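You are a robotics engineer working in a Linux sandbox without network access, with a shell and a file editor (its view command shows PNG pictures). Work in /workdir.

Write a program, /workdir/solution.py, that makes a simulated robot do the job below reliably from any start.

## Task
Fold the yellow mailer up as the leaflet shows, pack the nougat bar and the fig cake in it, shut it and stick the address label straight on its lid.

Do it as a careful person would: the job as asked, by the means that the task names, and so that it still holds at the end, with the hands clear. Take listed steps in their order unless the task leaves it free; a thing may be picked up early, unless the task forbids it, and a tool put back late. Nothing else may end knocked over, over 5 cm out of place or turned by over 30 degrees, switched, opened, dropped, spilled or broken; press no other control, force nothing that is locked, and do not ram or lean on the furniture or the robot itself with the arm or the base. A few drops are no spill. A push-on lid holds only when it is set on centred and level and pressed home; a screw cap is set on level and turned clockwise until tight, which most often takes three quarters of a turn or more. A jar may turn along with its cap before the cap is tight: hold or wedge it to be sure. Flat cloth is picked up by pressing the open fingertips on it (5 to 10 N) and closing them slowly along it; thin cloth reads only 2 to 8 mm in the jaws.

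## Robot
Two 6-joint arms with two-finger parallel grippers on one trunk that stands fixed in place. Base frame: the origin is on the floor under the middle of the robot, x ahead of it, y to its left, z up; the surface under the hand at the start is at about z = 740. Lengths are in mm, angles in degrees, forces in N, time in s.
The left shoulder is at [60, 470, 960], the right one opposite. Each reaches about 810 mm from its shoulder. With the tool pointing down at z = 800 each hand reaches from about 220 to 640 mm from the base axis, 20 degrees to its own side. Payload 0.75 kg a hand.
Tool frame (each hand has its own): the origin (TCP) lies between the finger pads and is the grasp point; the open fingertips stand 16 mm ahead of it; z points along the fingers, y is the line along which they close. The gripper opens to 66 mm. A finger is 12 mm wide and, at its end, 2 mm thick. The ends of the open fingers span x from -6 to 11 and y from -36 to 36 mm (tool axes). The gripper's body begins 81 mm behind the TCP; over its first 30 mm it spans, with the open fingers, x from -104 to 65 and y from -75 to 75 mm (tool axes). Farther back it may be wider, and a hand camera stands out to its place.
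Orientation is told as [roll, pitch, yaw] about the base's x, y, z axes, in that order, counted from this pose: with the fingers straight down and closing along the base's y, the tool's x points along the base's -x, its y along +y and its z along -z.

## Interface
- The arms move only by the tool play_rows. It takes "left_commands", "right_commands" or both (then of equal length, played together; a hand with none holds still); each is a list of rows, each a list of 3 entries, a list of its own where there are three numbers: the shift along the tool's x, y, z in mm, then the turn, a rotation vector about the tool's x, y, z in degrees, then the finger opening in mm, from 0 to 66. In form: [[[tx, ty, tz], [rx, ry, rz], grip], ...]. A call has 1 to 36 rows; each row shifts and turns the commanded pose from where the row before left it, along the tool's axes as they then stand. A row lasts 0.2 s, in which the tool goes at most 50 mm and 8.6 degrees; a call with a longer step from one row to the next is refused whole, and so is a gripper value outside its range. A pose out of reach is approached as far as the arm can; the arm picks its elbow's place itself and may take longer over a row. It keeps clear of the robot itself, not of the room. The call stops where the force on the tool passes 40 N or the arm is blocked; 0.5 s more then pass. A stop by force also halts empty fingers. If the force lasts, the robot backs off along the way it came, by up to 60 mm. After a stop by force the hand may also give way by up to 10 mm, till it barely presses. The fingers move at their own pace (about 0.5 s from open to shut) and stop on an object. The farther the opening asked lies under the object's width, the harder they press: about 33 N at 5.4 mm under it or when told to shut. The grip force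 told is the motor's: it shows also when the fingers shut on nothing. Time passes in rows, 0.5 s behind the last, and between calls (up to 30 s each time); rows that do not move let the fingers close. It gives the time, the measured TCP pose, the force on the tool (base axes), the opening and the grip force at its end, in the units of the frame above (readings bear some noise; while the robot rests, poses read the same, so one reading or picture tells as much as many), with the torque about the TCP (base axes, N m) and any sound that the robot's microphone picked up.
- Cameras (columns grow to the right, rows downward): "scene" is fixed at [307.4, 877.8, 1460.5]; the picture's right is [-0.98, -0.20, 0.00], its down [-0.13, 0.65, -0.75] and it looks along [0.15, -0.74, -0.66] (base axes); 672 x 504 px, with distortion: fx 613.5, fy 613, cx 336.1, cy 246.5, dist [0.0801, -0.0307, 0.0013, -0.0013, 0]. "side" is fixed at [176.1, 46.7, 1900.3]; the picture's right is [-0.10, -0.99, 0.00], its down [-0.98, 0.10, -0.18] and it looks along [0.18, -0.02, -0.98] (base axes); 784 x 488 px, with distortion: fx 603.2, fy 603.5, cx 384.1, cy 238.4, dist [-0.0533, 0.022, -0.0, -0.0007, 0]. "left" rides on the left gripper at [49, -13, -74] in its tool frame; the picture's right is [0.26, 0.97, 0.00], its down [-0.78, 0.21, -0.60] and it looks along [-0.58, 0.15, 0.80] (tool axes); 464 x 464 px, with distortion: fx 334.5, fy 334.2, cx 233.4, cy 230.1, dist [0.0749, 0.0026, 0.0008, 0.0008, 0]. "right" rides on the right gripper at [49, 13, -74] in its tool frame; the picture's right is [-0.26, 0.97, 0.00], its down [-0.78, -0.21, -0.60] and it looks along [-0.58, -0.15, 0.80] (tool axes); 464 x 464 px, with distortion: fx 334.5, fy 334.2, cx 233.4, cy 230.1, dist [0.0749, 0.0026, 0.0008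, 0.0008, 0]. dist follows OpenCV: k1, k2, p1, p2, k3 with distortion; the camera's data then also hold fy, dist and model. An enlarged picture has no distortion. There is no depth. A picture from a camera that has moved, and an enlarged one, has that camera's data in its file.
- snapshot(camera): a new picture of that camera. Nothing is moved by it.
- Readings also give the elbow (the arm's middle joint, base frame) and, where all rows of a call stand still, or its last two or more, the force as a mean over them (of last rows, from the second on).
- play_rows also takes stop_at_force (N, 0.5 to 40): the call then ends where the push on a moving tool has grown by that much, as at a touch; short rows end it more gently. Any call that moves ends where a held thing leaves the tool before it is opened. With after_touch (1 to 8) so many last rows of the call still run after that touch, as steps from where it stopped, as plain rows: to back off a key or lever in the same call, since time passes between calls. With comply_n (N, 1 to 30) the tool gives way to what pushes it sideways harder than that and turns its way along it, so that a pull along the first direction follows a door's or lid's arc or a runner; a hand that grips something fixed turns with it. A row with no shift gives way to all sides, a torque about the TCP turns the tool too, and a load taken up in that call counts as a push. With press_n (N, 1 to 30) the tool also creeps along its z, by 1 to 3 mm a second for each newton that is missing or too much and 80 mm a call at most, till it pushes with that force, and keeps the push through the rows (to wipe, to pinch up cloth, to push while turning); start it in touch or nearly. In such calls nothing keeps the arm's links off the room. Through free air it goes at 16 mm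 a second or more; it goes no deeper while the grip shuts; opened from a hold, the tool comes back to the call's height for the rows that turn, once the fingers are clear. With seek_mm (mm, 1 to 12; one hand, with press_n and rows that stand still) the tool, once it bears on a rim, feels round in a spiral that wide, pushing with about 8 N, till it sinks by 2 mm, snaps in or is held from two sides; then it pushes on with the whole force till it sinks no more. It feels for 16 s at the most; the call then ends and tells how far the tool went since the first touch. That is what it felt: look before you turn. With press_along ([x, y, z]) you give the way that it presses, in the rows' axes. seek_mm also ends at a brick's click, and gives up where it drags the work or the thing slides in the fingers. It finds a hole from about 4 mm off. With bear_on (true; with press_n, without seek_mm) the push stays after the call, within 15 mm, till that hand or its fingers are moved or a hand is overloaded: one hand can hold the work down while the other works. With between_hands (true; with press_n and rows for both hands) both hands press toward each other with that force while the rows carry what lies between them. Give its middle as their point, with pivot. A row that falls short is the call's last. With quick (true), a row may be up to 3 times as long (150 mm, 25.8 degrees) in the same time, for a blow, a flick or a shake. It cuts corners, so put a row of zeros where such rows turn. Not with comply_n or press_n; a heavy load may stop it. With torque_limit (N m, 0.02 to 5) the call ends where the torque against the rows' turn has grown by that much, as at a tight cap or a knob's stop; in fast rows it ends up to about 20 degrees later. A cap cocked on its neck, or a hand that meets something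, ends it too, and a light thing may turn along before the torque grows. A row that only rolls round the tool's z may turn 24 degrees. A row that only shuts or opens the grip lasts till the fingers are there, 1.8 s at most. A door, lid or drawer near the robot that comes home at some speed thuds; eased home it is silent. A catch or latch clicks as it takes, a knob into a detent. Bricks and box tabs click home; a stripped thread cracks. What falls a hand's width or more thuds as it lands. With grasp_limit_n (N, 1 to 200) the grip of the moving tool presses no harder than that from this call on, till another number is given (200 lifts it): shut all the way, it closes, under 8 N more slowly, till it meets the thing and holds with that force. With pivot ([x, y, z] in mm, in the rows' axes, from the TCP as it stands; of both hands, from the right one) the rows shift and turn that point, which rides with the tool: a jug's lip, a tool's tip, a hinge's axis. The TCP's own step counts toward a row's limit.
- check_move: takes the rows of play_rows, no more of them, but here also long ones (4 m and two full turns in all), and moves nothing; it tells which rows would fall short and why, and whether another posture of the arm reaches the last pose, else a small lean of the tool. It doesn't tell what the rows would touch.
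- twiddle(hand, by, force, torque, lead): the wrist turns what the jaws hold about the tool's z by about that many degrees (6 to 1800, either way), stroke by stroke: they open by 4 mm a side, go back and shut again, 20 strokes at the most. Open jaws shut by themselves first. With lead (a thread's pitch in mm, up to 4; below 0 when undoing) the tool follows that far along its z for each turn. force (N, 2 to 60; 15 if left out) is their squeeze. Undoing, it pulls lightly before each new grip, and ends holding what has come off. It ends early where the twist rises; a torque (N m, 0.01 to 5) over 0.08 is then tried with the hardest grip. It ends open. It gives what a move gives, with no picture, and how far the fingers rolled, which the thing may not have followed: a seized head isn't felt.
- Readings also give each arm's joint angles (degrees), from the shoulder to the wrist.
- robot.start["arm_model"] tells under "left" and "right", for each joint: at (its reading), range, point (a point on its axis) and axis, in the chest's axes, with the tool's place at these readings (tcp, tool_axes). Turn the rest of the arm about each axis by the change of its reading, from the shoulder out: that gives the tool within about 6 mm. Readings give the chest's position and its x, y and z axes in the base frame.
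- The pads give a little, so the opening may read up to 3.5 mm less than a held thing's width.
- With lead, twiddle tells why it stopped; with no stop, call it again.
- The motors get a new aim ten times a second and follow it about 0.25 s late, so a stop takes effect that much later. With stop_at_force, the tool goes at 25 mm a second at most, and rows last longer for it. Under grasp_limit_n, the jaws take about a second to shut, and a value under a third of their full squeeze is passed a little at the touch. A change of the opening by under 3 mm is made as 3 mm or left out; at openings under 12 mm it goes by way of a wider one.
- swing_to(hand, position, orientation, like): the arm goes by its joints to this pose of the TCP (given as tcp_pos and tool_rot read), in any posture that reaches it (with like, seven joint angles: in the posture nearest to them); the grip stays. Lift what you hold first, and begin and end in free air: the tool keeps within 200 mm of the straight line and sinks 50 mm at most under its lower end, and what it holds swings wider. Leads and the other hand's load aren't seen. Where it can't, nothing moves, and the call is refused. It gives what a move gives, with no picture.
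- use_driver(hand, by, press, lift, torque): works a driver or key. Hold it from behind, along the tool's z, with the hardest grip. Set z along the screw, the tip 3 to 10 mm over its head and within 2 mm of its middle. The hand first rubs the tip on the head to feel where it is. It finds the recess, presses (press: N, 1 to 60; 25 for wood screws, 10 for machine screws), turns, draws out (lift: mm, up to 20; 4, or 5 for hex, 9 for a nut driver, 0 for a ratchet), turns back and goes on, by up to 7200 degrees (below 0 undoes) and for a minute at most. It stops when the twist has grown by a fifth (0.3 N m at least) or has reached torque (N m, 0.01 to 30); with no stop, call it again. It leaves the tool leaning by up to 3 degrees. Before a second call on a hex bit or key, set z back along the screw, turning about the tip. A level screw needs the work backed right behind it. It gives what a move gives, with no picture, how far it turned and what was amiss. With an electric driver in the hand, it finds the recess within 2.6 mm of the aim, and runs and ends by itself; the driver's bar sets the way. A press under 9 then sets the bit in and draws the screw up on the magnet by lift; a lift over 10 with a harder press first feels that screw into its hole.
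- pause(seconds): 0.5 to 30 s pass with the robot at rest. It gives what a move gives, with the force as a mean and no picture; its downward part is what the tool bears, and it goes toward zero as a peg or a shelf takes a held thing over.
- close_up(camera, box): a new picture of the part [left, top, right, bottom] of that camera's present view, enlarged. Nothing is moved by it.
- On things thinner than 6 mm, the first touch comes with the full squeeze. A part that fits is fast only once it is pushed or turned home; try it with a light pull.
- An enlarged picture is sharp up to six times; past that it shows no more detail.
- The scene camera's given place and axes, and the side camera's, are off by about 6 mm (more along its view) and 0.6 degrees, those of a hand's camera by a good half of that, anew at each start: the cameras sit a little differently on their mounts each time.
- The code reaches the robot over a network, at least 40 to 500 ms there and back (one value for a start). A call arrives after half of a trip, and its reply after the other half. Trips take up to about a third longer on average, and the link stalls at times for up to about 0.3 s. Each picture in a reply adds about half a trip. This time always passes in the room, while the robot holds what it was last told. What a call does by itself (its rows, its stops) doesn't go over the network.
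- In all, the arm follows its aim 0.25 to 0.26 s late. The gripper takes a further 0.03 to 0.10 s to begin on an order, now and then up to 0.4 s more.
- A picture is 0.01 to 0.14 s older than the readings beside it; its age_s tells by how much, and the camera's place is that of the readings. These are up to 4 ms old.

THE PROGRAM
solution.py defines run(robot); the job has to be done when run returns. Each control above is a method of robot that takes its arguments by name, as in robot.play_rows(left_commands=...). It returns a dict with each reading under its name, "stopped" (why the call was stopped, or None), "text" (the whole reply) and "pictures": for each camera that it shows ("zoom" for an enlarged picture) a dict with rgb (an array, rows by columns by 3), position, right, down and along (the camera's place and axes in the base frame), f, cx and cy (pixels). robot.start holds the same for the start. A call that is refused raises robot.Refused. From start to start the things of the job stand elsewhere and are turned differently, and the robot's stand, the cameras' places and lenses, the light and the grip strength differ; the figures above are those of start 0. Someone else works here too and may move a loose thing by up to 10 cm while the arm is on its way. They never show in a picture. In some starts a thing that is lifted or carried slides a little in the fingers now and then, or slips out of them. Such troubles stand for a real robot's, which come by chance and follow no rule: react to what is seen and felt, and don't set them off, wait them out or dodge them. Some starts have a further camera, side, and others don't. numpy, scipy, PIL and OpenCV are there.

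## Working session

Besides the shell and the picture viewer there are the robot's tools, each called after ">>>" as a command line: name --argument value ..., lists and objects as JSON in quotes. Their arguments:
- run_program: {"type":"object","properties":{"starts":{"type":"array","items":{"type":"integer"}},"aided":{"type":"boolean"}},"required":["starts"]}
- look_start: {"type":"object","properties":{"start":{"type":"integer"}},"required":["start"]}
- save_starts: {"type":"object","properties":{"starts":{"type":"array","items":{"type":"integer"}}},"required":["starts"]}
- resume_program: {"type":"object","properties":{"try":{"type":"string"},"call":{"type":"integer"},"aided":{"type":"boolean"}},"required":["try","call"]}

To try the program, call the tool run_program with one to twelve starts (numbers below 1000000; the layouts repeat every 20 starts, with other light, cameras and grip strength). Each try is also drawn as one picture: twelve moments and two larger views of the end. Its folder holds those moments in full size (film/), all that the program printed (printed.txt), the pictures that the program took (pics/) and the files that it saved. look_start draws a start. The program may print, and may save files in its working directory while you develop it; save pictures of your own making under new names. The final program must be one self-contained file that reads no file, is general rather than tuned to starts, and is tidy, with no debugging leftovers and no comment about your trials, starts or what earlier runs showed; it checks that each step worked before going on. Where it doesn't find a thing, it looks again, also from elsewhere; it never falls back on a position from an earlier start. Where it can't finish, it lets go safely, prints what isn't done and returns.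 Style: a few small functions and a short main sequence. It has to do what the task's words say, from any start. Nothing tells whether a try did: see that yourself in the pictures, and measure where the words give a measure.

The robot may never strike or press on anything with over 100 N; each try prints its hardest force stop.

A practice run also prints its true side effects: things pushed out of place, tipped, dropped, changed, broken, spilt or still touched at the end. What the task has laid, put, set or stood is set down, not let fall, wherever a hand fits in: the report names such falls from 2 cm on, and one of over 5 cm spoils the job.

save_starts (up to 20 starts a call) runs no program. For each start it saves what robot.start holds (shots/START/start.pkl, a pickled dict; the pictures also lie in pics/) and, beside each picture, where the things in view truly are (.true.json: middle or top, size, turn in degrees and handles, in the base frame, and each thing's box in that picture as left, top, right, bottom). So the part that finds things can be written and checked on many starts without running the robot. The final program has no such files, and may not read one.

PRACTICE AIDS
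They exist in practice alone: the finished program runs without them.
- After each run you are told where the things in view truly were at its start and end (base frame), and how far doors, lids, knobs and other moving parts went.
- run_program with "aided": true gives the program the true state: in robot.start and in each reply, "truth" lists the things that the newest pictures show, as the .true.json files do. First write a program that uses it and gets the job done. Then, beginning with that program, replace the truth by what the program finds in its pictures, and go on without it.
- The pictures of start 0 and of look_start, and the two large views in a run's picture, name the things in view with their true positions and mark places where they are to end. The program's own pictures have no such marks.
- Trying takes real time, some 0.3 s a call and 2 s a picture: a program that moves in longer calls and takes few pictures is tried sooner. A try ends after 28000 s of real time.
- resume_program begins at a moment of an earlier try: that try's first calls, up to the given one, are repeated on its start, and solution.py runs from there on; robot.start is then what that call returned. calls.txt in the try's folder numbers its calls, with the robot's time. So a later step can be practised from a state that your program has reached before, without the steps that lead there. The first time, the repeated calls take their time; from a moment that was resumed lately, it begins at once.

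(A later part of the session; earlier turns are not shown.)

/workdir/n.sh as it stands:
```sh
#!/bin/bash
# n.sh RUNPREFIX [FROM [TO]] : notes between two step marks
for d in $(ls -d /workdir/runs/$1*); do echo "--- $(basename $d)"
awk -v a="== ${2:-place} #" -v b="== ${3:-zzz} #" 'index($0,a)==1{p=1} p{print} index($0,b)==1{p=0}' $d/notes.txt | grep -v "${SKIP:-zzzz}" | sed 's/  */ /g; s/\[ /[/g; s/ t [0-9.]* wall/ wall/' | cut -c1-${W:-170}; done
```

>>> resume_program --try "068_start14" --call 162 --aided true

```text
start 14: the program ran to its end; ended at 401 s after 50 calls; force stops 1, the hardest at 46 N; side effects: sweets box back is still touched; sweets box left inner is still touched; picture: runs/069_start14/film.png
truly, at the start (base frame, mm): yellow mailer middle [311.0, 121.0, 741.0], turned -84.0 degrees; nougat bar middle [556.0, 412.0, 748.0], turned -69.0 degrees; yellow mailer inside top [315.0, 121.0, 743.0], turned -84.0 degrees; fig cake middle [407.0, 398.0, 749.0], turned 109.0 degrees; address label middle [466.0, -327.0, 816.0], turned -55.0 degrees; yellow mailer right outer wall middle [323.0, -6.0, 741.0], turned to -0.0 degrees (shut 90.0, open 0.0); yellow mailer right front ear middle [236.0, -8.0, 741.0], turned to -0.0 degrees (shut 90.0, open 0.0); yellow mailer right wall top middle [326.0, -39.0, 741.0], turned to 0.0 degrees (shut 90.0, open 0.0); yellow mailer right inner wall middle [329.0, -71.0, 741.0], turned to 0.0 degrees (shut 90.0, open 0.0); yellow mailer right back ear middle [409.0, 9.0, 741.0], turned to 0.0 degrees (shut 90.0, open 0.0); yellow mailer left back ear middle [386.0, 250.0, 741.0], turned to 0.0 degrees (shut 90.0, open 0.0); yellow mailer front wall middle [223.0, 112.0, 741.0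], turned to 0.0 degrees (shut 90.0, open 0.0); yellow mailer left lid wing middle [476.0, 246.0, 741.0], turned to 0.0 degrees (shut 90.0, open 0.0); yellow mailer left inner wall middle [292.0, 313.0, 741.0], turned to 0.0 degrees (shut 90.0, open 0.0); yellow mailer left wall top middle [295.0, 281.0, 741.0], turned to 0.0 degrees (shut 90.0, open 0.0); yellow mailer back wall middle [399.0, 130.0, 741.0], turned to -0.0 degrees (shut 90.0, open 0.0)
truly, at the end (base frame, mm): yellow mailer middle [458.0, 21.0, 741.0], turned -91.0 degrees; nougat bar middle [556.0, 412.0, 748.0], turned -69.0 degrees; yellow mailer inside top [462.0, 21.0, 743.0], turned -91.0 degrees; fig cake middle [407.0, 398.0, 749.0], turned 109.0 degrees; address label middle [466.0, -327.0, 816.0], turned -55.0 degrees; yellow mailer left inner wall middle [460.0, 129.0, 802.0], turned to 67.0 degrees (shut 90.0, open 0.0); yellow mailer right back ear middle [513.0, -101.0, 770.0], turned to 0.1 degrees (shut 90.0, open 0.0); yellow mailer left front ear middle [418.0, 122.0, 776.0], turned to 78.5 degrees (shut 90.0, open 0.0); yellow mailer left wall top middle [461.0, 157.0, 790.0], turned to 45.7 degrees (shut 90.0, open 0.0); yellow mailer left outer wall middle [461.0, 139.0, 764.0], turned to 49.7 degrees (shut 90.0, open 0.0); yellow mailer left back ear middle [492.0, 116.0, 769.0], turned to 88.2 degrees (shut 90.0, open 0.0); yellow mailer right lid wing middle [510.0, -89.0, 859.0], turned to 0.7 degrees (shut 90.0, open 0.0); yellow mailer right outer wall middle [455.0, -107.0, 742.0], turned to 0.0 degrees (shut 90.0, open 0.0); yellow mailer left lid wing middle [516.0, 129.0, 859.0], turned to -1.3 degrees (shut 90.0, open 0.0); yellow mailer back wall middle [516.0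, 20.0, 771.0], turned to 92.0 degrees (shut 90.0, open 0.0); yellow mailer right wall top middle [454.0, -140.0, 742.0], turned to 0.0 degrees (shut 90.0, open 0.0)
truly, parts that move: yellow mailer right outer wall turns from 90 (shut) to 0 (open) degrees: -0 at the start, -0 to 0.9 on the way, 0 at the end; yellow mailer right front ear turns from 90 (shut) to 0 (open) degrees: -0 at the start, -7.3 to -0 on the way, -1.2 at the end; yellow mailer right wall top turns from 90 (shut) to 0 (open) degrees: 0 at the start, 0 to 0.1 on the way, 0 at the end; yellow mailer right inner wall turns from 90 (shut) to 0 (open) degrees: 0 at the start, 0 to 0 on the way, 0 at the end; yellow mailer right back ear turns from 90 (shut) to 0 (open) degrees: 0 at the start, 0 to 0.1 on the way, 0.1 at the end; yellow mailer left back ear turns from 90 (shut) to 0 (open) degrees: 0 at the start, 0 to 141.3 on the way, 88.2 at the end; yellow mailer front wall turns from 90 (shut) to 0 (open) degrees: 0 at the start, 0 to 141.2 on the way, 82.3 at the end; yellow mailer left lid wing turns from 90 (shut) to 0 (open) degrees: 0 at the start, -1.3 to 0.3 on the way, -1.3 at the end
TROUBLE left hold stopped in row 6 (left hand): the force on the tool passed its limit at 46 N (the readings are from after the stop); the commanded pose is now the measured one
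```

```bash
cd /workdir && SKIP="^plan\|^spots\|dragged" ./n.sh 069 "left side"
```

```text
--- 069_start14
== left side #162 wall 504
 . tipped #164 back=81 L e[-2 -1 1] w0.0 g26 R e[-2 0 -4] w2.0 g33 
 . at edge #165 back=81 beL=73 L e[1 1 -1] w0.0 g25 R e[-2 0 -3] w2.0 g33 
 . lowered #166 back=77 ouL=4 toL=9 inL=8 beL=73 L e[4 8 -2] w0.0 g25 R e[1 -2 5] w2.3 g33 
 . half #167 back=77 ouL=43 toL=30 inL=8 beL=73 feL=71 L e[1 1 0] w0.0 g25 R e[1 -1 5] w2.7 g34 
look half #171 scsileri 0.87 [445 22 0 -87] e[-3 6 0] front=69 back=77 ouL=45 toL=17(29)? inL=20(8)? beL=74 feL=76(71)
look wall #176 scsileri 0.84 [446 23 0 -86] e[-3 6 1] front=69 back=90 ouL=46 toL=16(27)? inL=20(7)? beL=74(86)? feL=75(71)
 . up #177 back=91 ouL=90 toL=31 inL=8 beL=90 feL=94 L e[4 4 -2] w0.0 g25 R e[0 0 4] w2.3 g33 
look up #181 scsileri 0.82 [447 23 0 -86] e[-2 6 0] front=69 back=91 ouL=90 toL=28(31)? inL=14(8)? beL=74(90) feL=77(94)
 . over #182 front=68 back=91 ouL=90 toL=36 inL=10 beL=90 feL=95 L e[5 5 -1] w65.9 g0 R e[0 1 4] w2.3 g33 
 . upright #183 front=92 back=91 ouL=90 toL=53 inL=12 beL=90 feL=90 L e[2 2 -1] w33.1 g2 R e[0 0 4] w2.3 g33 
 . flat #184 front=92 back=91 ouL=90 toL=66 inL=37 beL=90 feL=90 L e[2 -2 5] w28.1 g5 R e[0 0 4] w2.3 g33 
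 . locked #185 front=90 back=92 ouL=85 toL=71 inL=61 beL=89 feL=89 L e[2 -5 5] w27.3 g2 R e[0 0 4] w2.3 g33 
 . swung #186 front=84 back=92 ouL=84 toL=67 inL=62 beL=89 feL=89 L e[2 -3 3] w44.5 g1 R e[0 1 4] w2.0 g33 
look swung #190 scsileri 0.81 [451 26 0 -89] e[-2 5 0] front=84 back=92 ouL=85 toL=89(67)? inL=68(62)? beL=75(89) feL=75(89)
 . deep #191 front=84 back=92 ouL=86 toL=61 inL=80 beL=89 feL=89 L e[1 0 -1] w53.0 g0 R e[0 1 4] w2.0 g33 
 . rolled #192 front=84 back=92 ouL=88 toL=63 inL=98 beL=90 feL=89 L e[0 1 -1] w25.0 g1 R e[0 1 4] w2.0 g33 
 . home #193 front=83 back=91 ouL=90 toL=66 inL=104 beL=90 feL=90 L e[0 1 -1] w17.2 g0 R e[0 1 4] w2.0 g33 
 . rock 3 #194 front=83 back=91 ouL=90 toL=65 inL=115 beL=90 feL=90 L e[1 1 -3] w8.2 g33 R e[1 0 4] w2.0 g33 
 . rock 6 #195 front=83 back=91 ouL=90 toL=64 inL=116 beL=90 feL=90 L e[1 1 -2] w8.6 g33 R e[1 0 4] w2.0 g33 
 . rock 9 #196 front=83 back=91 ouL=90 toL=61 inL=118 beL=90 feL=90 L e[0 1 -3] w10.1 g33 R e[0 2 4] w2.0 g33 
 . rock 12 #197 front=83 back=91 ouL=90 toL=58 inL=118 beL=90 feL=90 L e[0 0 -2] w12.5 g33 R e[-1 3 4] w2.0 g33 
 . rock 0 #198 front=83 back=91 ouL=90 toL=61 inL=118 beL=90 feL=90 L e[0 3 -3] w8.2 g33 R e[-2 4 4] w2.0 g33 
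look rolled #204 scsileri 0.61 [450 30 0 -90] e[-3 5 1] front=75 back=92 ouL=89(51)? toL=92(37)? inL=91(70)? beL=75(88) feL=75?
== left top #204 wall 756
 . pressed #209 back=92 ouL=53 toL=36 inL=77 beL=88 feL=81 L e[2 -1 4] w0.0 g24 R e[-3 4 4] w2.0 g33 
== left hold #210 wall 794
TEXT []
TROUBLE stopped in row 6 (left hand): the force on the tool passed its limit at 46 N (the readings are from after the stop); the commanded pose is now the measured one #2
```

```bash
cd /workdir && ls && wc -l src/*.py && cat mk.sh n.sh && cat dev2/harness.py && cat src/a_*.py src/b_*.py
```

```text
__pycache__
build.sh
dev
dev2
exp
last.sh
mk.sh
n.sh
notes.txt
pics
replay.sh
runs
shots
solution.py
src
start0
tmp
  101 src/a_geometry.py
   62 src/b_mailer.py
  140 src/c_vision.py
   57 src/d_rig.py
  146 src/e_arms.py
  111 src/f_bench.py
   61 src/g_place.py
   43 src/h_hold.py
   48 src/i_walls.py
   61 src/j_sides.py
   38 src/k_lid.py
   13 src/z_main.py
  881 total
#!/bin/bash
# usage: [UNTIL=step] [NOSIDE=1] mk.sh [RUN STEP]
cd /workdir; cat src/*.py dev2/harness.py $EXP > solution.py
if [ -n "$1" ]; then d=$(basename $(ls -d runs/$1* | head -1)); echo "RESUME=('$d','$2')" >> solution.py; echo $d $(grep "^== $2 #" runs/$d/notes.txt); else echo "RESUME=None" >> solution.py; fi
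echo "UNTIL='$UNTIL'; NOSIDE=${NOSIDE:-0}" >> solution.py
python3 -m py_compile solution.py
#!/bin/bash
# n.sh RUNPREFIX [FROM [TO]] : notes between two step marks
for d in $(ls -d /workdir/runs/$1*); do echo "--- $(basename $d)"
awk -v a="== ${2:-place} #" -v b="== ${3:-zzz} #" 'index($0,a)==1{p=1} p{print} index($0,b)==1{p=0}' $d/notes.txt | grep -v "${SKIP:-zzzz}" | sed 's/  */ /g; s/\[ /[/g; s/ t [0-9.]* wall/ wall/' | cut -c1-${W:-170}; done
import pickle,time,traceback,os
np.set_printoptions(precision=1,suppress=True,linewidth=200)
NOTES=open('notes.txt','w'); LOOKS=[]; TRUTH={}; CALLS=[0]
def note(*a,only=True):
    if only: print(*a,file=NOTES,flush=True)
LONG={'wall top':'top','inner wall':'inner','outer wall':'outer','lid wing':'wing','front wall':'front','back wall':'back','tuck flap':'tuck'}
def short(n): return {'back ear':'be','front ear':'fe','outer':'ou','top':'to','inner':'in','wing':'wi'}[n.split(' ',1)[1]]+n[0].upper() if ' ' in n else n
class Tape:
    def __init__(s,robot,start): s.robot=robot; s.Refused=robot.Refused; s.start=start
    def __getattr__(s,name):
        def call(**k):
            r=getattr(s.robot,name)(**k); CALLS[0]+=1
            if name=='play_rows': TRUTH.clear()
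            for x in r.get('truth') or []:
                n=x['name']
                if 'now' in x:
                    n=n[14:]
                    for a,b in LONG.items(): n=n.replace(a,b)
                    TRUTH[n]=x['now']; TRUTH['@'+n]=x
                else: TRUTH[n]=x
            return r
        return call
def true_angles(): return ' '.join('%s=%.0f'%(short(n),TRUTH[n]) for n in NAMES[1:] if n in TRUTH and abs(TRUTH[n])>1.5 and not n.endswith(MUTE[0]))
MUTE=[()]
def tr(b,tag='',*more):
    o=[]
    for h,a in b.arms.items():
        if not a.idle(): o.append('%s e%s w%.1f g%.0f'%(h[0].upper(),(a.at()[:3,3]-a.aim()[:3,3]).round().astype(int),a.width(),a.squeeze()))
    note(' .',tag,'#%d'%CALLS[0],true_angles(),*o,b.reading.get('heard',''),*more)
def checked(b,fit,tag):
    m=fit.mailer(); t=TRUTH.get('yellow mailer'); p=m.pose
    e='' if not t else 'e%s'%np.r_[p[:2,3]-t['centre'][:2],wrap(yaw_of(p)-t['yaw'])].round().astype(int)
    angs=' '.join('%s=%.0f%s'%(short(n),m.angles[n],('(%.0f)'%TRUTH[n] if n in TRUTH and abs(TRUTH[n]-m.angles[n])>3 else '')+'?'*int(sp>3)) for n,sp in zip(NAMES[1:],fit.spread[6:]) if (abs(m.angles[n])>4 or abs(TRUTH.get(n,0))>4) and not n.endswith(MUTE[0]))
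    note('look',tag,'#%d'%CALLS[0],''.join(c.name[:2] for c in fit.cameras),'%.2f'%fit.score(),np.r_[p[:3,3]-[0,0,TABLE],yaw_of(p)].round().astype(int),e,angs)
    LOOKS.append(dict(tag=tag,call=CALLS[0],truth=dict(TRUTH),belief=(fit.belief.pose,dict(fit.belief.angles)),doubt=fit.doubt[:22],seen=(m.pose,m.angles),
        cams=[{**c.__dict__,'rgb':cv2.imencode('.jpg',c.rgb.astype(np.uint8),[cv2.IMWRITE_JPEG_QUALITY,95])[1],'hidden':cv2.imencode('.png',c.hidden)[1]} for c in fit.cameras]))
KINDS=('Bench','Arm','Rig','Mailer','Camera','Hold','End')
class Saver(pickle.Pickler):
    def persistent_id(s,o):
        if isinstance(o,Tape): return 'robot'
        if isinstance(o,type) and o.__name__ in KINDS: return o.__name__
def load(path,tape):
    u=type('Loader',(pickle.Unpickler,),{'persistent_load':lambda s,i:tape if i=='robot' else globals()[i]})(open(path,'rb')); return u.load()
def save(b,name):
    with open('at_%s.pkl'%name.replace(' ','_'),'wb') as f: Saver(f).dump((b,CALLS[0],b.robot.start))
def mark(b,name): save(b,name); note('==',name,'#%d'%CALLS[0],'t',b.reading['time'],'wall %.0f'%(time.time()-T0))
T0=time.time()
def run(robot):
    tape=Tape(robot,robot.start); first=None
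    if RESUME: b,CALLS[0],tape.start=load('/workdir/runs/%s/at_%s.pkl'%(RESUME[0],RESUME[1].replace(' ','_')),tape); first=RESUME[1]
    else:
        if NOSIDE: tape.start={**robot.start,'pictures':{k:v for k,v in robot.start['pictures'].items() if k!='side'}}
        b=Bench(tape)
    try:
        todo=steps(b); names=[s[0] for s in todo]
        for name,step,*arguments in todo[names.index(first) if first else 0:]:
            mark(b,name)
            if name==UNTIL: break
            step(*arguments)
        else: mark(b,'end')
    except Trouble as e: note('TROUBLE',e,'#%d'%CALLS[0]); print('TROUBLE',name,e)
    except Exception: note(traceback.format_exc()); print(traceback.format_exc()[-600:])
    finally: pickle.dump(LOOKS,open('looks.pkl','wb'))
"""Folds the yellow mailer, packs the nougat bar and the fig cake, shuts it and sticks the label on.

Lengths are in mm, angles in degrees, forces in N. Poses are 4 x 4 matrices in the base frame.
The mailer's frame lies under the middle of its base: x along its length, y toward the lid, z up.
"""
from typing import NamedTuple
import cv2
import numpy as np
from scipy import ndimage
from scipy.optimize import least_squares
from scipy.spatial.transform import Rotation
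TABLE=740.
HANDS=('left','right')
SIDE={'left':1,'right':-1}
EX,EY,EZ=np.eye(3)
class Trouble(Exception):
    """A step did not work."""
def unit(v): return np.asarray(v,float)/(np.linalg.norm(v,axis=-1,keepdims=True)+1e-12)
def rot(vector): return Rotation.from_rotvec(np.array(vector,float),degrees=True).as_matrix()
def rotvec(R): return Rotation.from_matrix(R).as_rotvec(degrees=True)
def cos_sin(angle): return np.cos(np.radians(angle)),np.sin(np.radians(angle))
def Rx(angle):
    c,s=cos_sin(angle); return np.array([[1,0,0],[0,c,-s],[0,s,c]])
def Ry(angle):
    c,s=cos_sin(angle); return np.array([[c,0,s],[0,1,0],[-s,0,c]])
def Rz(angle):
    c,s=cos_sin(angle); return np.array([[c,-s,0],[s,c,0],[0,0,1]])
def pose(position,R):
    M=np.eye(4); M[:3,:3]=R; M[:3,3]=position; return M
def inv(M): return pose(-M[:3,:3].T@M[:3,3],M[:3,:3].T)
def shift(*offset): return pose(offset,np.eye(3))
def about(point,R): return pose(np.array(point,float)-R@point,R)
def apply(M,points): return np.asarray(points,float)@M[:3,:3].T+M[:3,3]
def on_table(x,y,yaw): return pose([x,y,TABLE],Rz(yaw))
def yaw_of(M): return np.degrees(np.arctan2(M[1,0],M[0,0]))
def wrap(angle,period=360): return (angle+period/2)%period-period/2
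def axes(z,y=None,x=None):
    """Orientation with this z axis, and its y or x axis as near to the given one as can be."""
    z=unit(z); x=unit(np.cross(np.cross(z,x) if y is None else y,z))
    return np.array([x,np.cross(z,x),z]).T
def nudge(M,change,centre=None):
    """Shifts a pose by the first three numbers and turns it about a centre by the last three."""
    return shift(*change[:3])@about(M[:3,3] if centre is None else centre,rot(change[3:6]))@M
def change_between(A,B,centre):
    E=A@inv(B); return np.r_[apply(E,centre)-centre,rotvec(E[:3,:3])]
def blend(A,B,t): return pose(A[:3,3]+(B[:3,3]-A[:3,3])*t,A[:3,:3]@rot(rotvec(A[:3,:3].T@B[:3,:3])*t))
def apart(A,B):
    """Distance and angle between two poses."""
    return np.array([np.linalg.norm(A[:3,3]-B[:3,3]),np.linalg.norm(rotvec(A[:3,:3].T@B[:3,:3]))])
def between(keys,steps):
    """Points along the polygon through the keys, no farther apart than the steps."""
    keys=np.array(keys,float); points=[]
    for a,b in zip(keys,keys[1:]):
        n=max(1,int(np.max(np.abs(b-a)/steps)+.99)); points+=[a+(b-a)*j/n for j in range(1,n+1)]
    return points
def corners(xs,ys,zs): return np.array([[x,y,z] for x in xs for y in ys for z in zs],float)
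JOINT_LOW=np.array([-175,-104,2,-175,-105,-175.])
JOINT_HIGH=np.array([175,70,178,175,126,175.])
UPPER_ARM=np.array([60,0,300.])
FOREARM,WRIST=300.,199.7
TIP=np.array([2.5,0,14.5])
def shoulder(hand): return np.array([60,SIDE[hand]*470,960.])
def links(hand,q):
    """The tool's pose, and a point on each joint's axis with that axis."""
    side=SIDE[hand]; waist=Rz(-side*q[0]); upper=waist@Ry(q[1]); fore=upper@Ry(q[2]); rolled=fore@Rz(-side*q[3])
    tool=rolled@Ry(q[4])@Rz(-side*q[5]); base=shoulder(hand); elbow=base+upper@UPPER_ARM; wrist=elbow+fore[:,2]*FOREARM
    directions=[-side*EZ,waist[:,1],waist[:,1],-side*fore[:,2],rolled[:,1],-side*tool[:,2]]
    return pose(wrist+tool[:,2]*WRIST,tool),np.array([base,base,elbow,wrist,wrist,wrist]),np.array(directions)
def forward(hand,q): return links(hand,q)[0]
def jacobian(hand,q):
    tool,points,directions=links(hand,q); return np.r_[np.cross(directions,tool[:3,3]-points).T,directions.T]
def inverse(hand,M,near=None):
    """Joint angles for a tool pose, with the wrist as near to the given angles as can be; None out of reach."""
    side=SIDE[hand]; w=M[:3,3]-M[:3,2]*WRIST-shoulder(hand); upper=np.linalg.norm(UPPER_ARM)
    cosine=(w@w-upper**2-FOREARM**2)/(2*upper*FOREARM)
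    if abs(cosine)>1: return None
    bend=np.arccos(cosine); offset=np.arctan2(UPPER_ARM[0],UPPER_ARM[2])
    rise=np.arctan2(np.hypot(w[0],w[1]),w[2])-np.arctan2(FOREARM*np.sin(bend),upper+FOREARM*cosine)
    arm=np.degrees([-side*np.arctan2(w[1],w[0]),rise-offset,bend+offset]); G=(Rz(-side*arm[0])@Ry(arm[1]+arm[2])).T@M[:3,:3]
    wrist=np.degrees([-side*np.arctan2(G[1,2],G[0,2]),np.arccos(np.clip(G[2,2],-1,1)),-side*np.arctan2(G[2,1],-G[2,0])])
    if near is not None:
        options=[near[3:]+wrap(v-near[3:]) for v in (wrist,wrist*[1,-1,1]+[180,0,180])]
        wrist=min(options,key=lambda v:np.abs(v-near[3:]).sum())
    return np.r_[arm,wrist]
def within_limits(q,margin=0): return q is not None and (q>JOINT_LOW+margin).all() and (q<JOINT_HIGH-margin).all()
def hand_shape(width):
    """Convex pieces of a gripper in its tool frame; the first six are the fingers."""
    sections=[corners(xs,(width/2,width/2+thick),[z]) for z,xs,thick in ((15,(-3,8),2),(-10,(-13,14),12),(-38,(-24,21),24),(-55,(-28,29),26))]
    fingers=[np.r_[a,b]*[1,side,1] for a,b in zip(sections,sections[1:]) for side in (1,-1)]
    bracket=np.array([(x,y,z) for x,z in ((-40,-117),(-105,-97),(-115,-120),(-72,-139),(-40,-135)) for y in (-22,22)])
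    return fingers+[corners((-21,21),(-width/2-28,width/2+28),(-55,-78)),corners((-28,22),(-76,76),(-77,-100)),
        corners((22,64),(-23,23),(-73,-95)),corners((-40,30),(-30,30),(-87,-230)),bracket]
def tip(point,R,beside=0):
    """Tool pose with the middle between the fingertips, or a point beside it, at the given point."""
    return pose(np.array(point,float)-R@(TIP+[0,beside,0]),R)
def finger(point,R,width,toward):
    """Tool pose with the tip of the finger that lies toward a direction at the given point."""
    return tip(point,R,width/2*np.sign(R[:,1]@toward))
def lean(tilt,azimuth,roll=0):
    """Fingers pointing down and leaning by tilt toward an azimuth; at roll 0 they close in the leaning plane."""
    return Rz(azimuth)@Ry(-tilt)@axes(-EZ,y=EX)@Rz(roll)
CARD=2.8
def mirrored(outline): return [(-x,y) for x,y in outline[::-1]]
def cutting_pattern():
    """For each panel: its parent, a point on their crease, the crease's axis and the outline in the flat blank."""
    middle={'base':(None,None,None,[(98.2,-59),(98.2,59)]),
        'front':('base',(0,-59),(-1,0),[(0,-108.5),(5,-109.8),(8.7,-113.5),(10,-118.5),(95,-118.5),(95,-59)]),
        'back':('base',(0,59),(1,0),[(95,59),(95,118)]),
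        'lid':('back',(0,118),(1,0),[(87,118),(87,232.5)]),
        'tuck':('lid',(0,232.5),(1,0),[(82.3,232.5),(82.3,264.5),(80.8,272.2),(76.4,278.6),(70,283),(62.3,284.5)])}
    ear=[(95,62),(145.7,62),(149.7,66),(149.7,99.5),(124,113.7),(95,115.5)]
    ends={'outer':('base',[(98.2,-60.4),(157.2,-60.4),(157.2,60.4),(98.2,60.4)]),
        'top':('outer',[(157.2,-56.2),(164,-56.2),(164,56.2),(157.2,56.2)]),
        'inner':('top',[(164,-56.2),(220.6,-53),(220.6,53),(164,56.2)]),
        'back ear':('back',ear),'front ear':('front',[(x,-y) for x,y in ear[::-1]]),
        'wing':('lid',[(87,119.5),(95,121.5),(104,126.5),(113,134.5),(123,147),(136.5,167.5),(136.5,207),(87,225)])}
    panels={name:(*crease,half+mirrored(half)) for name,(*crease,half) in middle.items()}
    for end in HANDS:
        for name,(parent,outline) in ends.items():
            parent=parent if parent in middle else f'{end} {parent}'; sign=-SIDE[end]
            panels[f'{end} {name}']=(parent,(sign*outline[0][0],0),(0,-sign),outline if sign>0 else mirrored(outline))
    return panels
PANELS=cutting_pattern()
NAMES=list(PANELS)
def panel_poses(angles):
    """Where each panel's part of the flat blank has got to, in the mailer's frame."""
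    poses={'base':np.eye(4)}
    for name in NAMES[1:]:
        parent,point,axis,_=PANELS[name]; turn=(Rx if axis[0] else Ry)(sum(axis)*angles[name])
        poses[name]=poses[parent]@about([*point,CARD/2],turn)
    return poses
def lineage(name): return [name]+lineage(PANELS[name][0]) if name else []
HANGS_ON=np.array([[other in lineage(name) for other in NAMES[1:]] for name in NAMES])
def draw_sheet():
    sheet=np.full((1280,1280),-1,np.int16)
    for i,name in enumerate(NAMES): cv2.fillPoly(sheet,[np.round(np.array(PANELS[name][3])*2+640).astype(np.int32)],i)
    return sheet
SHEET=draw_sheet()
def panel_at(points):
    """Number of the panel at each point of the flat blank, -1 beside it."""
    cell=np.clip(points[...,:2]*2+640.5,0,1279).astype(int); return SHEET[cell[...,1],cell[...,0]]
def outline_marks(step=5):
    """Points along all outlines: their panel, place, outward direction, and the panel beyond them (-1 at a cut edge)."""
    marks=[]
    for i,name in enumerate(NAMES):
        outline=np.c_[PANELS[name][3],np.full(len(PANELS[name][3]),CARD/2)]
        for a,b in zip(outline,np.roll(outline,-1,0)):
            n=int(np.linalg.norm(b-a)/step); marks+=[(i,a+(b-a)*(j+.5)/n,np.cross(unit(b-a),EZ)) for j in range(n)]
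    panel,place,outward=map(np.array,zip(*marks)); return panel,place,outward,panel_at(place+outward*.9)
MARK_PANEL,MARK_PLACE,MARK_OUT,MARK_BEYOND=outline_marks()
FACE_PLACE=corners(np.arange(-217,220,14),np.arange(-112,285,14),[CARD/2])
FACE_PLACE=FACE_PLACE[panel_at(FACE_PLACE)>=0]
class Mailer:
    """What is believed of the mailer: its pose, the angle of each crease and how doubtful that is."""
    def __init__(self,where,angles=None):
        self.pose=where; self.angles=dict(angles or dict.fromkeys(NAMES[1:],0.)); self.doubt=dict.fromkeys(NAMES[1:],.5)
    def bend(self,name,angle,doubt=10.):
        self.angles[name]=float(angle); self.doubt[name]=doubt
    def frames(self): return self.pose@np.array(list(panel_poses(self.angles).values()))
    def points(self):
        """Points spread over all its panels."""
        frames=self.frames()[panel_at(FACE_PLACE)]
        return np.einsum('nij,nj->ni',frames[:,:3,:3],FACE_PLACE)+frames[:,:3,3]
```

```bash
cd /workdir && cat src/c_*.py src/d_*.py
```

```text
class Camera:
    """A picture with its lens, the place it was taken from, and the pixels that the robot itself may cover."""
    def __init__(self,picture):
        self.rgb=picture['rgb'].astype(np.float32); self.size=np.array(self.rgb.shape[1::-1])
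        self.focal=np.array([picture['f'],picture.get('fy',picture['f'])]); self.centre=np.array([picture['cx'],picture['cy']])
        self.distortion=np.array(picture.get('dist',np.zeros(5)),float); self.hidden=np.zeros(self.rgb.shape[:2],np.uint8)
        self.pose=pose(picture['position'],axes(picture['along'],x=picture['right'])); self.play=1.
    def project(self,points,where=None):
        local=apply(inv(self.pose if where is None else where),points); depth=np.maximum(local[...,2],1e-3)
        x,y=np.clip(local[...,0]/depth,-9,9),np.clip(local[...,1]/depth,-9,9); r=np.minimum(x*x+y*y,1.3)
        k1,k2,p1,p2,k3=self.distortion; gain=1+r*(k1+r*(k2+r*k3))
        return np.stack([x*gain+2*p1*x*y+p2*(r+2*x*x),y*gain+2*p2*x*y+p1*(r+2*y*y)],-1)*self.focal+self.centre
    def hide(self,piece,margin=5):
        depth=apply(inv(self.pose),piece)[:,2]; ahead=depth>10
        if ahead.sum()>2:
            hull=cv2.convexHull(self.project(piece[ahead]).astype(np.int32)); rim=int(2*margin*self.focal[0]/max(depth.max(),100))
            cv2.fillPoly(self.hidden,[hull],1); cv2.polylines(self.hidden,[hull],True,1,rim+1)
    def sample(self,points,where=None):
        """Colour at each point, and whether the picture shows that point."""
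        pixels=self.project(points,where).astype(np.float32); shape=pixels.shape[:-1]
        pixels=np.resize(pixels,(pixels.size//2000+1,1000,2)); count=int(np.prod(shape))
        colour=cv2.remap(self.rgb,pixels,None,cv2.INTER_LINEAR).reshape(-1,3)[:count]
        hidden=cv2.remap(self.hidden,pixels,None,cv2.INTER_NEAREST,borderValue=1).ravel()[:count]
        return colour.reshape(*shape,3),hidden.reshape(shape)==0
def yellowness(colour): return (colour[...,:2].min(-1)-colour[...,2])/(colour.sum(-1)+30)
def like_card(colour): return np.clip((yellowness(colour)-.17)/.08,0,1)
def like_table(colour):
    red,green,blue=np.moveaxis(colour/(colour.sum(-1,keepdims=True)+30),-1,0)
    return np.clip(np.minimum(2*green-red-blue-.05,green-red-.01)/.04,0,1)
def like_goods(colour): return 1-np.maximum(like_table(colour),like_card(colour))
def like_paper(colour): return np.clip((colour.min(-1)-105)/50,0,1)*like_goods(colour)
def card_ahead(frames,eye,targets,skip=-1):
    """How far the rays from the eye go till they meet card, as a share of the way to their targets."""
    nearest=np.full(len(targets),np.inf)
    for i,frame in enumerate(frames):
        start=apply(inv(frame),eye); way=(targets-eye)@frame[:3,:3]
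        for face in (.3,CARD-.3):
            t=(face-start[2])/(way[:,2]+1e-9); met=(panel_at(start+way*t[:,None])==i)&(t>0)&(skip!=i)
            nearest=np.where(met,np.minimum(nearest,t),nearest)
    return nearest
def visible_edges(frames,eye):
    """Marks on the outline of the faces turned to the eye: panel, place, direction along and across the edge, and kind.

    The kind is 0 before the background, 1 where the cut edge shows beyond the mark, 2 before more card.
    """
    R=frames[MARK_PANEL,:3,:3]; place=np.einsum('nij,nj->ni',R,MARK_PLACE)+frames[MARK_PANEL,:3,3]
    out=np.einsum('nij,nj->ni',R,MARK_OUT); normal=R[:,:,2]; along=np.cross(normal,out); sight=unit(eye-place)
    across=unit(np.cross(along,sight)); across*=np.sign((across*out).sum(1))[:,None]; cut=MARK_BEYOND<0
    place=place+CARD/2*np.where(cut[:,None],normal*np.sign((normal*sight).sum(1))[:,None],across)
    distance=np.linalg.norm(place-eye,axis=1); free=card_ahead(frames,eye,place,MARK_PANEL)>1-3/distance
    backed=np.isfinite(card_ahead(frames,eye,place+4*across)); faced=np.isfinite(card_ahead(frames,eye,place-2.5*across))
    kind=np.where(backed,np.where((out*sight).sum(1)>.35,1,2),0); keep=free&faced&(cut|~backed)
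    return MARK_PANEL[keep],place[keep],along[keep],across[keep],kind[keep]
def edge_offsets(camera,where,place,along,across,kind,reach):
    """How far across each edge the picture shows it, how sure that is, and whether the place is in view at all."""
    offset=np.linspace(-1,1,31)*reach[:,None]; half=np.maximum(.9*np.linalg.norm(place-where[:3,3],axis=1)/camera.focal[0],np.maximum(reach/12,.6))
    def beside(side):
        points=place[:,None]+across[:,None]*(offset+side*half[:,None])[...,None]
        colour,shown=camera.sample(points[:,:,None]+along[:,None,None]*np.array([-1.7,0,1.7])[:,None],where)
        return colour.mean(2),shown.all(2)
    (inside,shown),(outside,_),(deep,_),(far,clear)=beside(-1),beside(1),beside(-2),beside(2)
    level=lambda colour:colour[...,:2].mean(-1)-colour[...,2]
    drop=(level(inside)-level(outside))/(np.maximum(level(deep),level(far)).clip(0)+12)
    paler=np.clip((yellowness(deep)-yellowness(far))/.2,0,1); kind=kind[:,None]
    strength=np.select([kind==0,kind==1],[drop.clip(0)*paler,drop.clip(0)*(.5+.5*paler)],np.abs(drop)*.8)
    strength=(strength*(yellowness(deep)>.2)*shown*clear)**2
    weight=strength*np.exp(-2*(offset/reach[:,None])**2); best=weight.argmax(1)[:,None]
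    near=np.abs(offset-np.take_along_axis(offset,best,1))<=1.5*half[:,None]
    found=(offset*strength*near).sum(1)/((strength*near).sum(1)+1e-9); peak=np.take_along_axis(strength,best,1)[:,0]
    return found,peak/(peak+.04)*(weight*near).sum(1)/(weight.sum(1)+1e-9),shown[:,15]&clear[:,15]
def edge_slopes(frames,panel,place,across):
    """How far each mark moves across its edge with the mailer's shift, its turn and each crease's angle."""
    arms=[np.cross(place-frames[0,:3,3],across)]
    for i,name in enumerate(NAMES[1:],1):
        _,point,axis,_=PANELS[name]; lever=np.cross(place-apply(frames[i],[*point,CARD/2]),across)
        arms.append((lever@frames[i,:3,:2]@axis*HANGS_ON[panel,i-1])[:,None])
    return np.c_[across,np.radians(np.hstack(arms))]
class Fit:
    """The mailer's model fitted to its edges in some pictures; doubt is the spread of the belief it starts from."""
    def __init__(self,cameras,belief,doubt):
        self.cameras=cameras; self.belief=belief; self.own=len(doubt)
        self.doubt=np.r_[doubt,np.repeat([camera.play for camera in cameras],3)]; self.change=np.zeros(len(self.doubt))
        for share in (1,1,.6,.6,.35,.2,.1,.05,0): self.improve(share)
    def mailer(self):
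        angles={name:self.belief.angles[name]+change for name,change in zip(NAMES[1:],self.change[6:])}
        return Mailer(nudge(self.belief.pose,self.change),angles)
    def measure(self,share):
        frames=self.mailer().frames(); rows=[]
        for k,camera in enumerate(self.cameras):
            columns=slice(self.own+3*k,self.own+3*k+3); where=shift(*self.change[columns])@camera.pose
            panel,place,along,across,kind=visible_edges(frames,where[:3,3])
            slope=np.zeros((len(place),len(self.doubt))); slope[:,:self.own]=edge_slopes(frames,panel,place,across); slope[:,columns]=-across
            reach=np.minimum(2.5+2.2*share*np.linalg.norm(slope*self.doubt,axis=1),35)
            found,sure,shown=edge_offsets(camera,where,place,along,across,kind,reach)
            rows.append([column[shown] for column in (slope,found,sure,reach,panel,kind)])
        return [np.concatenate(column) for column in zip(*rows)]
    def improve(self,share):
        slope,found,sure,reach,panel,kind=self.measure(share); step=np.zeros(len(self.doubt))
        base=.25*sure*np.where(kind>0,.5 if share<.5 else .1,1)
        for narrow in (.5,.25,.18,.18):
            spread=np.maximum(reach*narrow,.7); weight=base/(1+((found-slope@step)/spread)**2)**2/np.maximum(reach/8,.7)**2
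            information=slope.T*weight@slope+np.diag(self.doubt**-2.)
            step=np.linalg.solve(information,slope.T@(weight*found)-self.change/self.doubt**2)
        self.change+=step; self.covariance=np.linalg.inv(information); self.spread=np.sqrt(np.diag(self.covariance))
        self.matched=(sure>.4)&(np.abs(found-slope@step)<1.5); self.panel=panel; self.kind=kind
    def score(self):
        """Share of the outline in view that the pictures bear out."""
        return self.matched[self.kind==0].sum()/((self.kind==0).sum()+8)
def best_pose(rate,guess,reach,step,turn,turn_step):
    """Tries the poses on a grid in the plane of a guess; gives the best rating and its pose."""
    grid=lambda limit,size:np.arange(-int(limit/size),int(limit/size)+1)*size
    offsets=corners(grid(reach,step),grid(reach,step),[0])@guess[:3,:3].T; found=[]
    for yaw in grid(turn,turn_step):
        turned=guess@about([0,0,0],Rz(yaw)); ratings=rate(turned,offsets)-1e-5*(np.linalg.norm(offsets,axis=1)+abs(yaw))
        found.append((ratings.max(),shift(*offsets[ratings.argmax()])@turned))
    return max(found,key=lambda entry:entry[0])
def search_mailer(cameras,belief,reach,turn):
    """Pose near the believed one at which the mailer's panels cover card and no table in the pictures."""
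    points=apply(inv(belief.pose),belief.points())[::2]
    def rate(where,offsets):
        samples=[camera.sample(apply(where,points)+offsets[:,None]) for camera in cameras]
        return sum(((like_card(colour)-like_table(colour))*shown).mean(1) for colour,shown in samples)
    return best_pose(rate,best_pose(rate,belief.pose,reach,16,turn,8)[1],12,4,6,2)[1]
def rate_block(cameras,size,likeness,margin):
    """Rates poses of a block's top by how the pictures change across its silhouette: 1 is a perfect match."""
    half=np.array(size)/2; along=np.linspace(-.85,.85,7); out=np.repeat([EX,EY,-EX,-EY],len(along),0)
    rim=(out+np.cross(EZ,out)*np.tile(along,4)[:,None])*half
    def rate(where,offsets):
        total=seen=0
        for camera in cameras:
            facing=((apply(inv(where),camera.pose[:3,3])-rim)*out).sum(1)>0; edge=rim-np.outer(facing,EZ)*size[2]
            (inside,shown),(outside,clear)=[camera.sample(apply(where,edge+side*margin*out)+offsets[:,None]) for side in (-1,1)]
            total=total+((likeness(inside)-likeness(outside))*shown*clear).sum(1); seen=seen+(shown*clear).sum(1)
        return total/np.maximum(seen,.75*len(rim))
    return rate
def find_block(cameras,size,likeness,guess,reach,turn):
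    """Rating and pose of the top of a block near a guess."""
    for margin,step in ((7,8),(3,3),(1.5,1),(1,.4)):
        guess=best_pose(rate_block(cameras,size,likeness,margin),guess,reach,step,turn,step)[1]; reach=turn=1.3*step
    return rate_block(cameras,size,likeness,3)(guess,np.zeros((1,3)))[0],guess
ARM_DOUBT=np.r_[1.5,1.5,1.5,4,2,3,0,.08,.08,.2,.3,0,6,6,6,.5,.5,.5,3,3,3,.35,.35,.35]
FIXED_CAMERA_DOUBT=np.array([8,8,10,.6,.6,.6])
MIDDLE=np.array([400,0,TABLE])
def told_pose(reading,hand):
    turn=Rotation.from_euler('xyz',reading[hand+'_tool_rot'],degrees=True).as_matrix()
    return pose(reading[hand+'_tcp_pos'],turn@np.diag([-1,1,-1]))
def told_joints(reading,hand):
    """The joint readings, refined by the finer reading of the tool's pose."""
    q=np.delete(reading[hand+'_joint angles'],2).astype(float); told=told_pose(reading,hand); weight=np.repeat([1,2],3)
    slope=jacobian(hand,q)*(weight*np.repeat([np.pi/180,1],3))[:,None]; error=change_between(told,forward(hand,q),told[:3,3])*weight
    return q+np.linalg.solve(slope.T@slope+4*np.eye(6),slope.T@error)
def weight_torques(hand,q):
    tool,points,directions=links(hand,q); masses=np.array([(points[1]+points[2])/2,(points[2]+points[3])/2,points[3]+tool[:3,2]*85])
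    levers=np.array([(masses[first:]-point).sum(0) for point,first in zip(points,(0,0,1,2,2,2))])
    return .0085*(levers[:,0]*directions[:,1]-levers[:,1]*directions[:,0])
class Rig:
    """Where the hands and cameras truly are, given what they read.

    An arm's errors are its joints' offsets, their sag under its weight, the shift of its foot and that of its camera.
    """
    def __init__(self,start):
        told={name:Camera(picture).pose for name,picture in start['pictures'].items()}
        self.mount={hand:inv(told_pose(start,hand))@told.pop(hand) for hand in HANDS}
        self.told=told; self.fixed=dict(told); self.errors={hand:np.zeros(len(ARM_DOUBT)) for hand in HANDS}; self.views=[]
    def tool(self,hand,q,errors=None):
        errors=self.errors[hand] if errors is None else errors
        return nudge(forward(hand,q+errors[:6]+errors[6:12]*weight_torques(hand,q)),errors[12:18],MIDDLE)
    def camera(self,hand,q,errors=None):
        errors=self.errors[hand] if errors is None else errors
        return self.tool(hand,q,errors)@nudge(self.mount[hand],errors[18:])
    def joints(self,hand,M,near=None):
        """Joint readings at which the tool truly is at a pose; None out of reach."""
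        q=inverse(hand,M,near)
        for _ in range(3):
            if q is None: break
            q=inverse(hand,forward(hand,q)@inv(self.tool(hand,q))@M,q)
        return q
    def add_view(self,hand,q,fit,where):
        """Notes how a hand's camera saw the mailer while it lay at a known pose."""
        covariance=fit.covariance[:6,:6]+np.diag([.5,.5,.5,.1,.1,.1])**2; seen=inv(fit.cameras[0].pose)@fit.mailer().pose
        self.views.append([where,hand,q,seen,np.linalg.cholesky(np.linalg.inv(covariance)).T])
    def solve(self):
        """Fits the arms' errors to all views. Gives the shift of the whole scene that goes with them."""
        def unpack(x):
            return about(MIDDLE,Rz(x[2]))@shift(x[0],x[1],0),dict(zip(HANDS,x[3:].reshape(2,-1)*ARM_DOUBT))
        def residuals(x):
            moved,errors=unpack(x); parts=[x[3:]]
            for where,hand,q,seen,weight in self.views:
                parts.append(weight@change_between(self.camera(hand,q,errors[hand])@seen,moved@where,where[:3,3]))
            for name,told in self.told.items(): parts.append(change_between(moved@self.fixed[name],told,told[:3,3])/FIXED_CAMERA_DOUBT)
            return np.concatenate(parts)
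        start=np.concatenate([np.zeros(3)]+[self.errors[hand]/(ARM_DOUBT+1e-9) for hand in HANDS])
        result=least_squares(residuals,start,loss='soft_l1',f_scale=2,max_nfev=8); moved,self.errors=unpack(result.x)
        self.fixed={name:moved@where for name,where in self.fixed.items()}
        for view in self.views: view[0]=moved@view[0]
        note('solve',len(self.views),round(result.cost,1),result.x[:3],*[self.errors[hand][:6] for hand in HANDS])
        return moved
```

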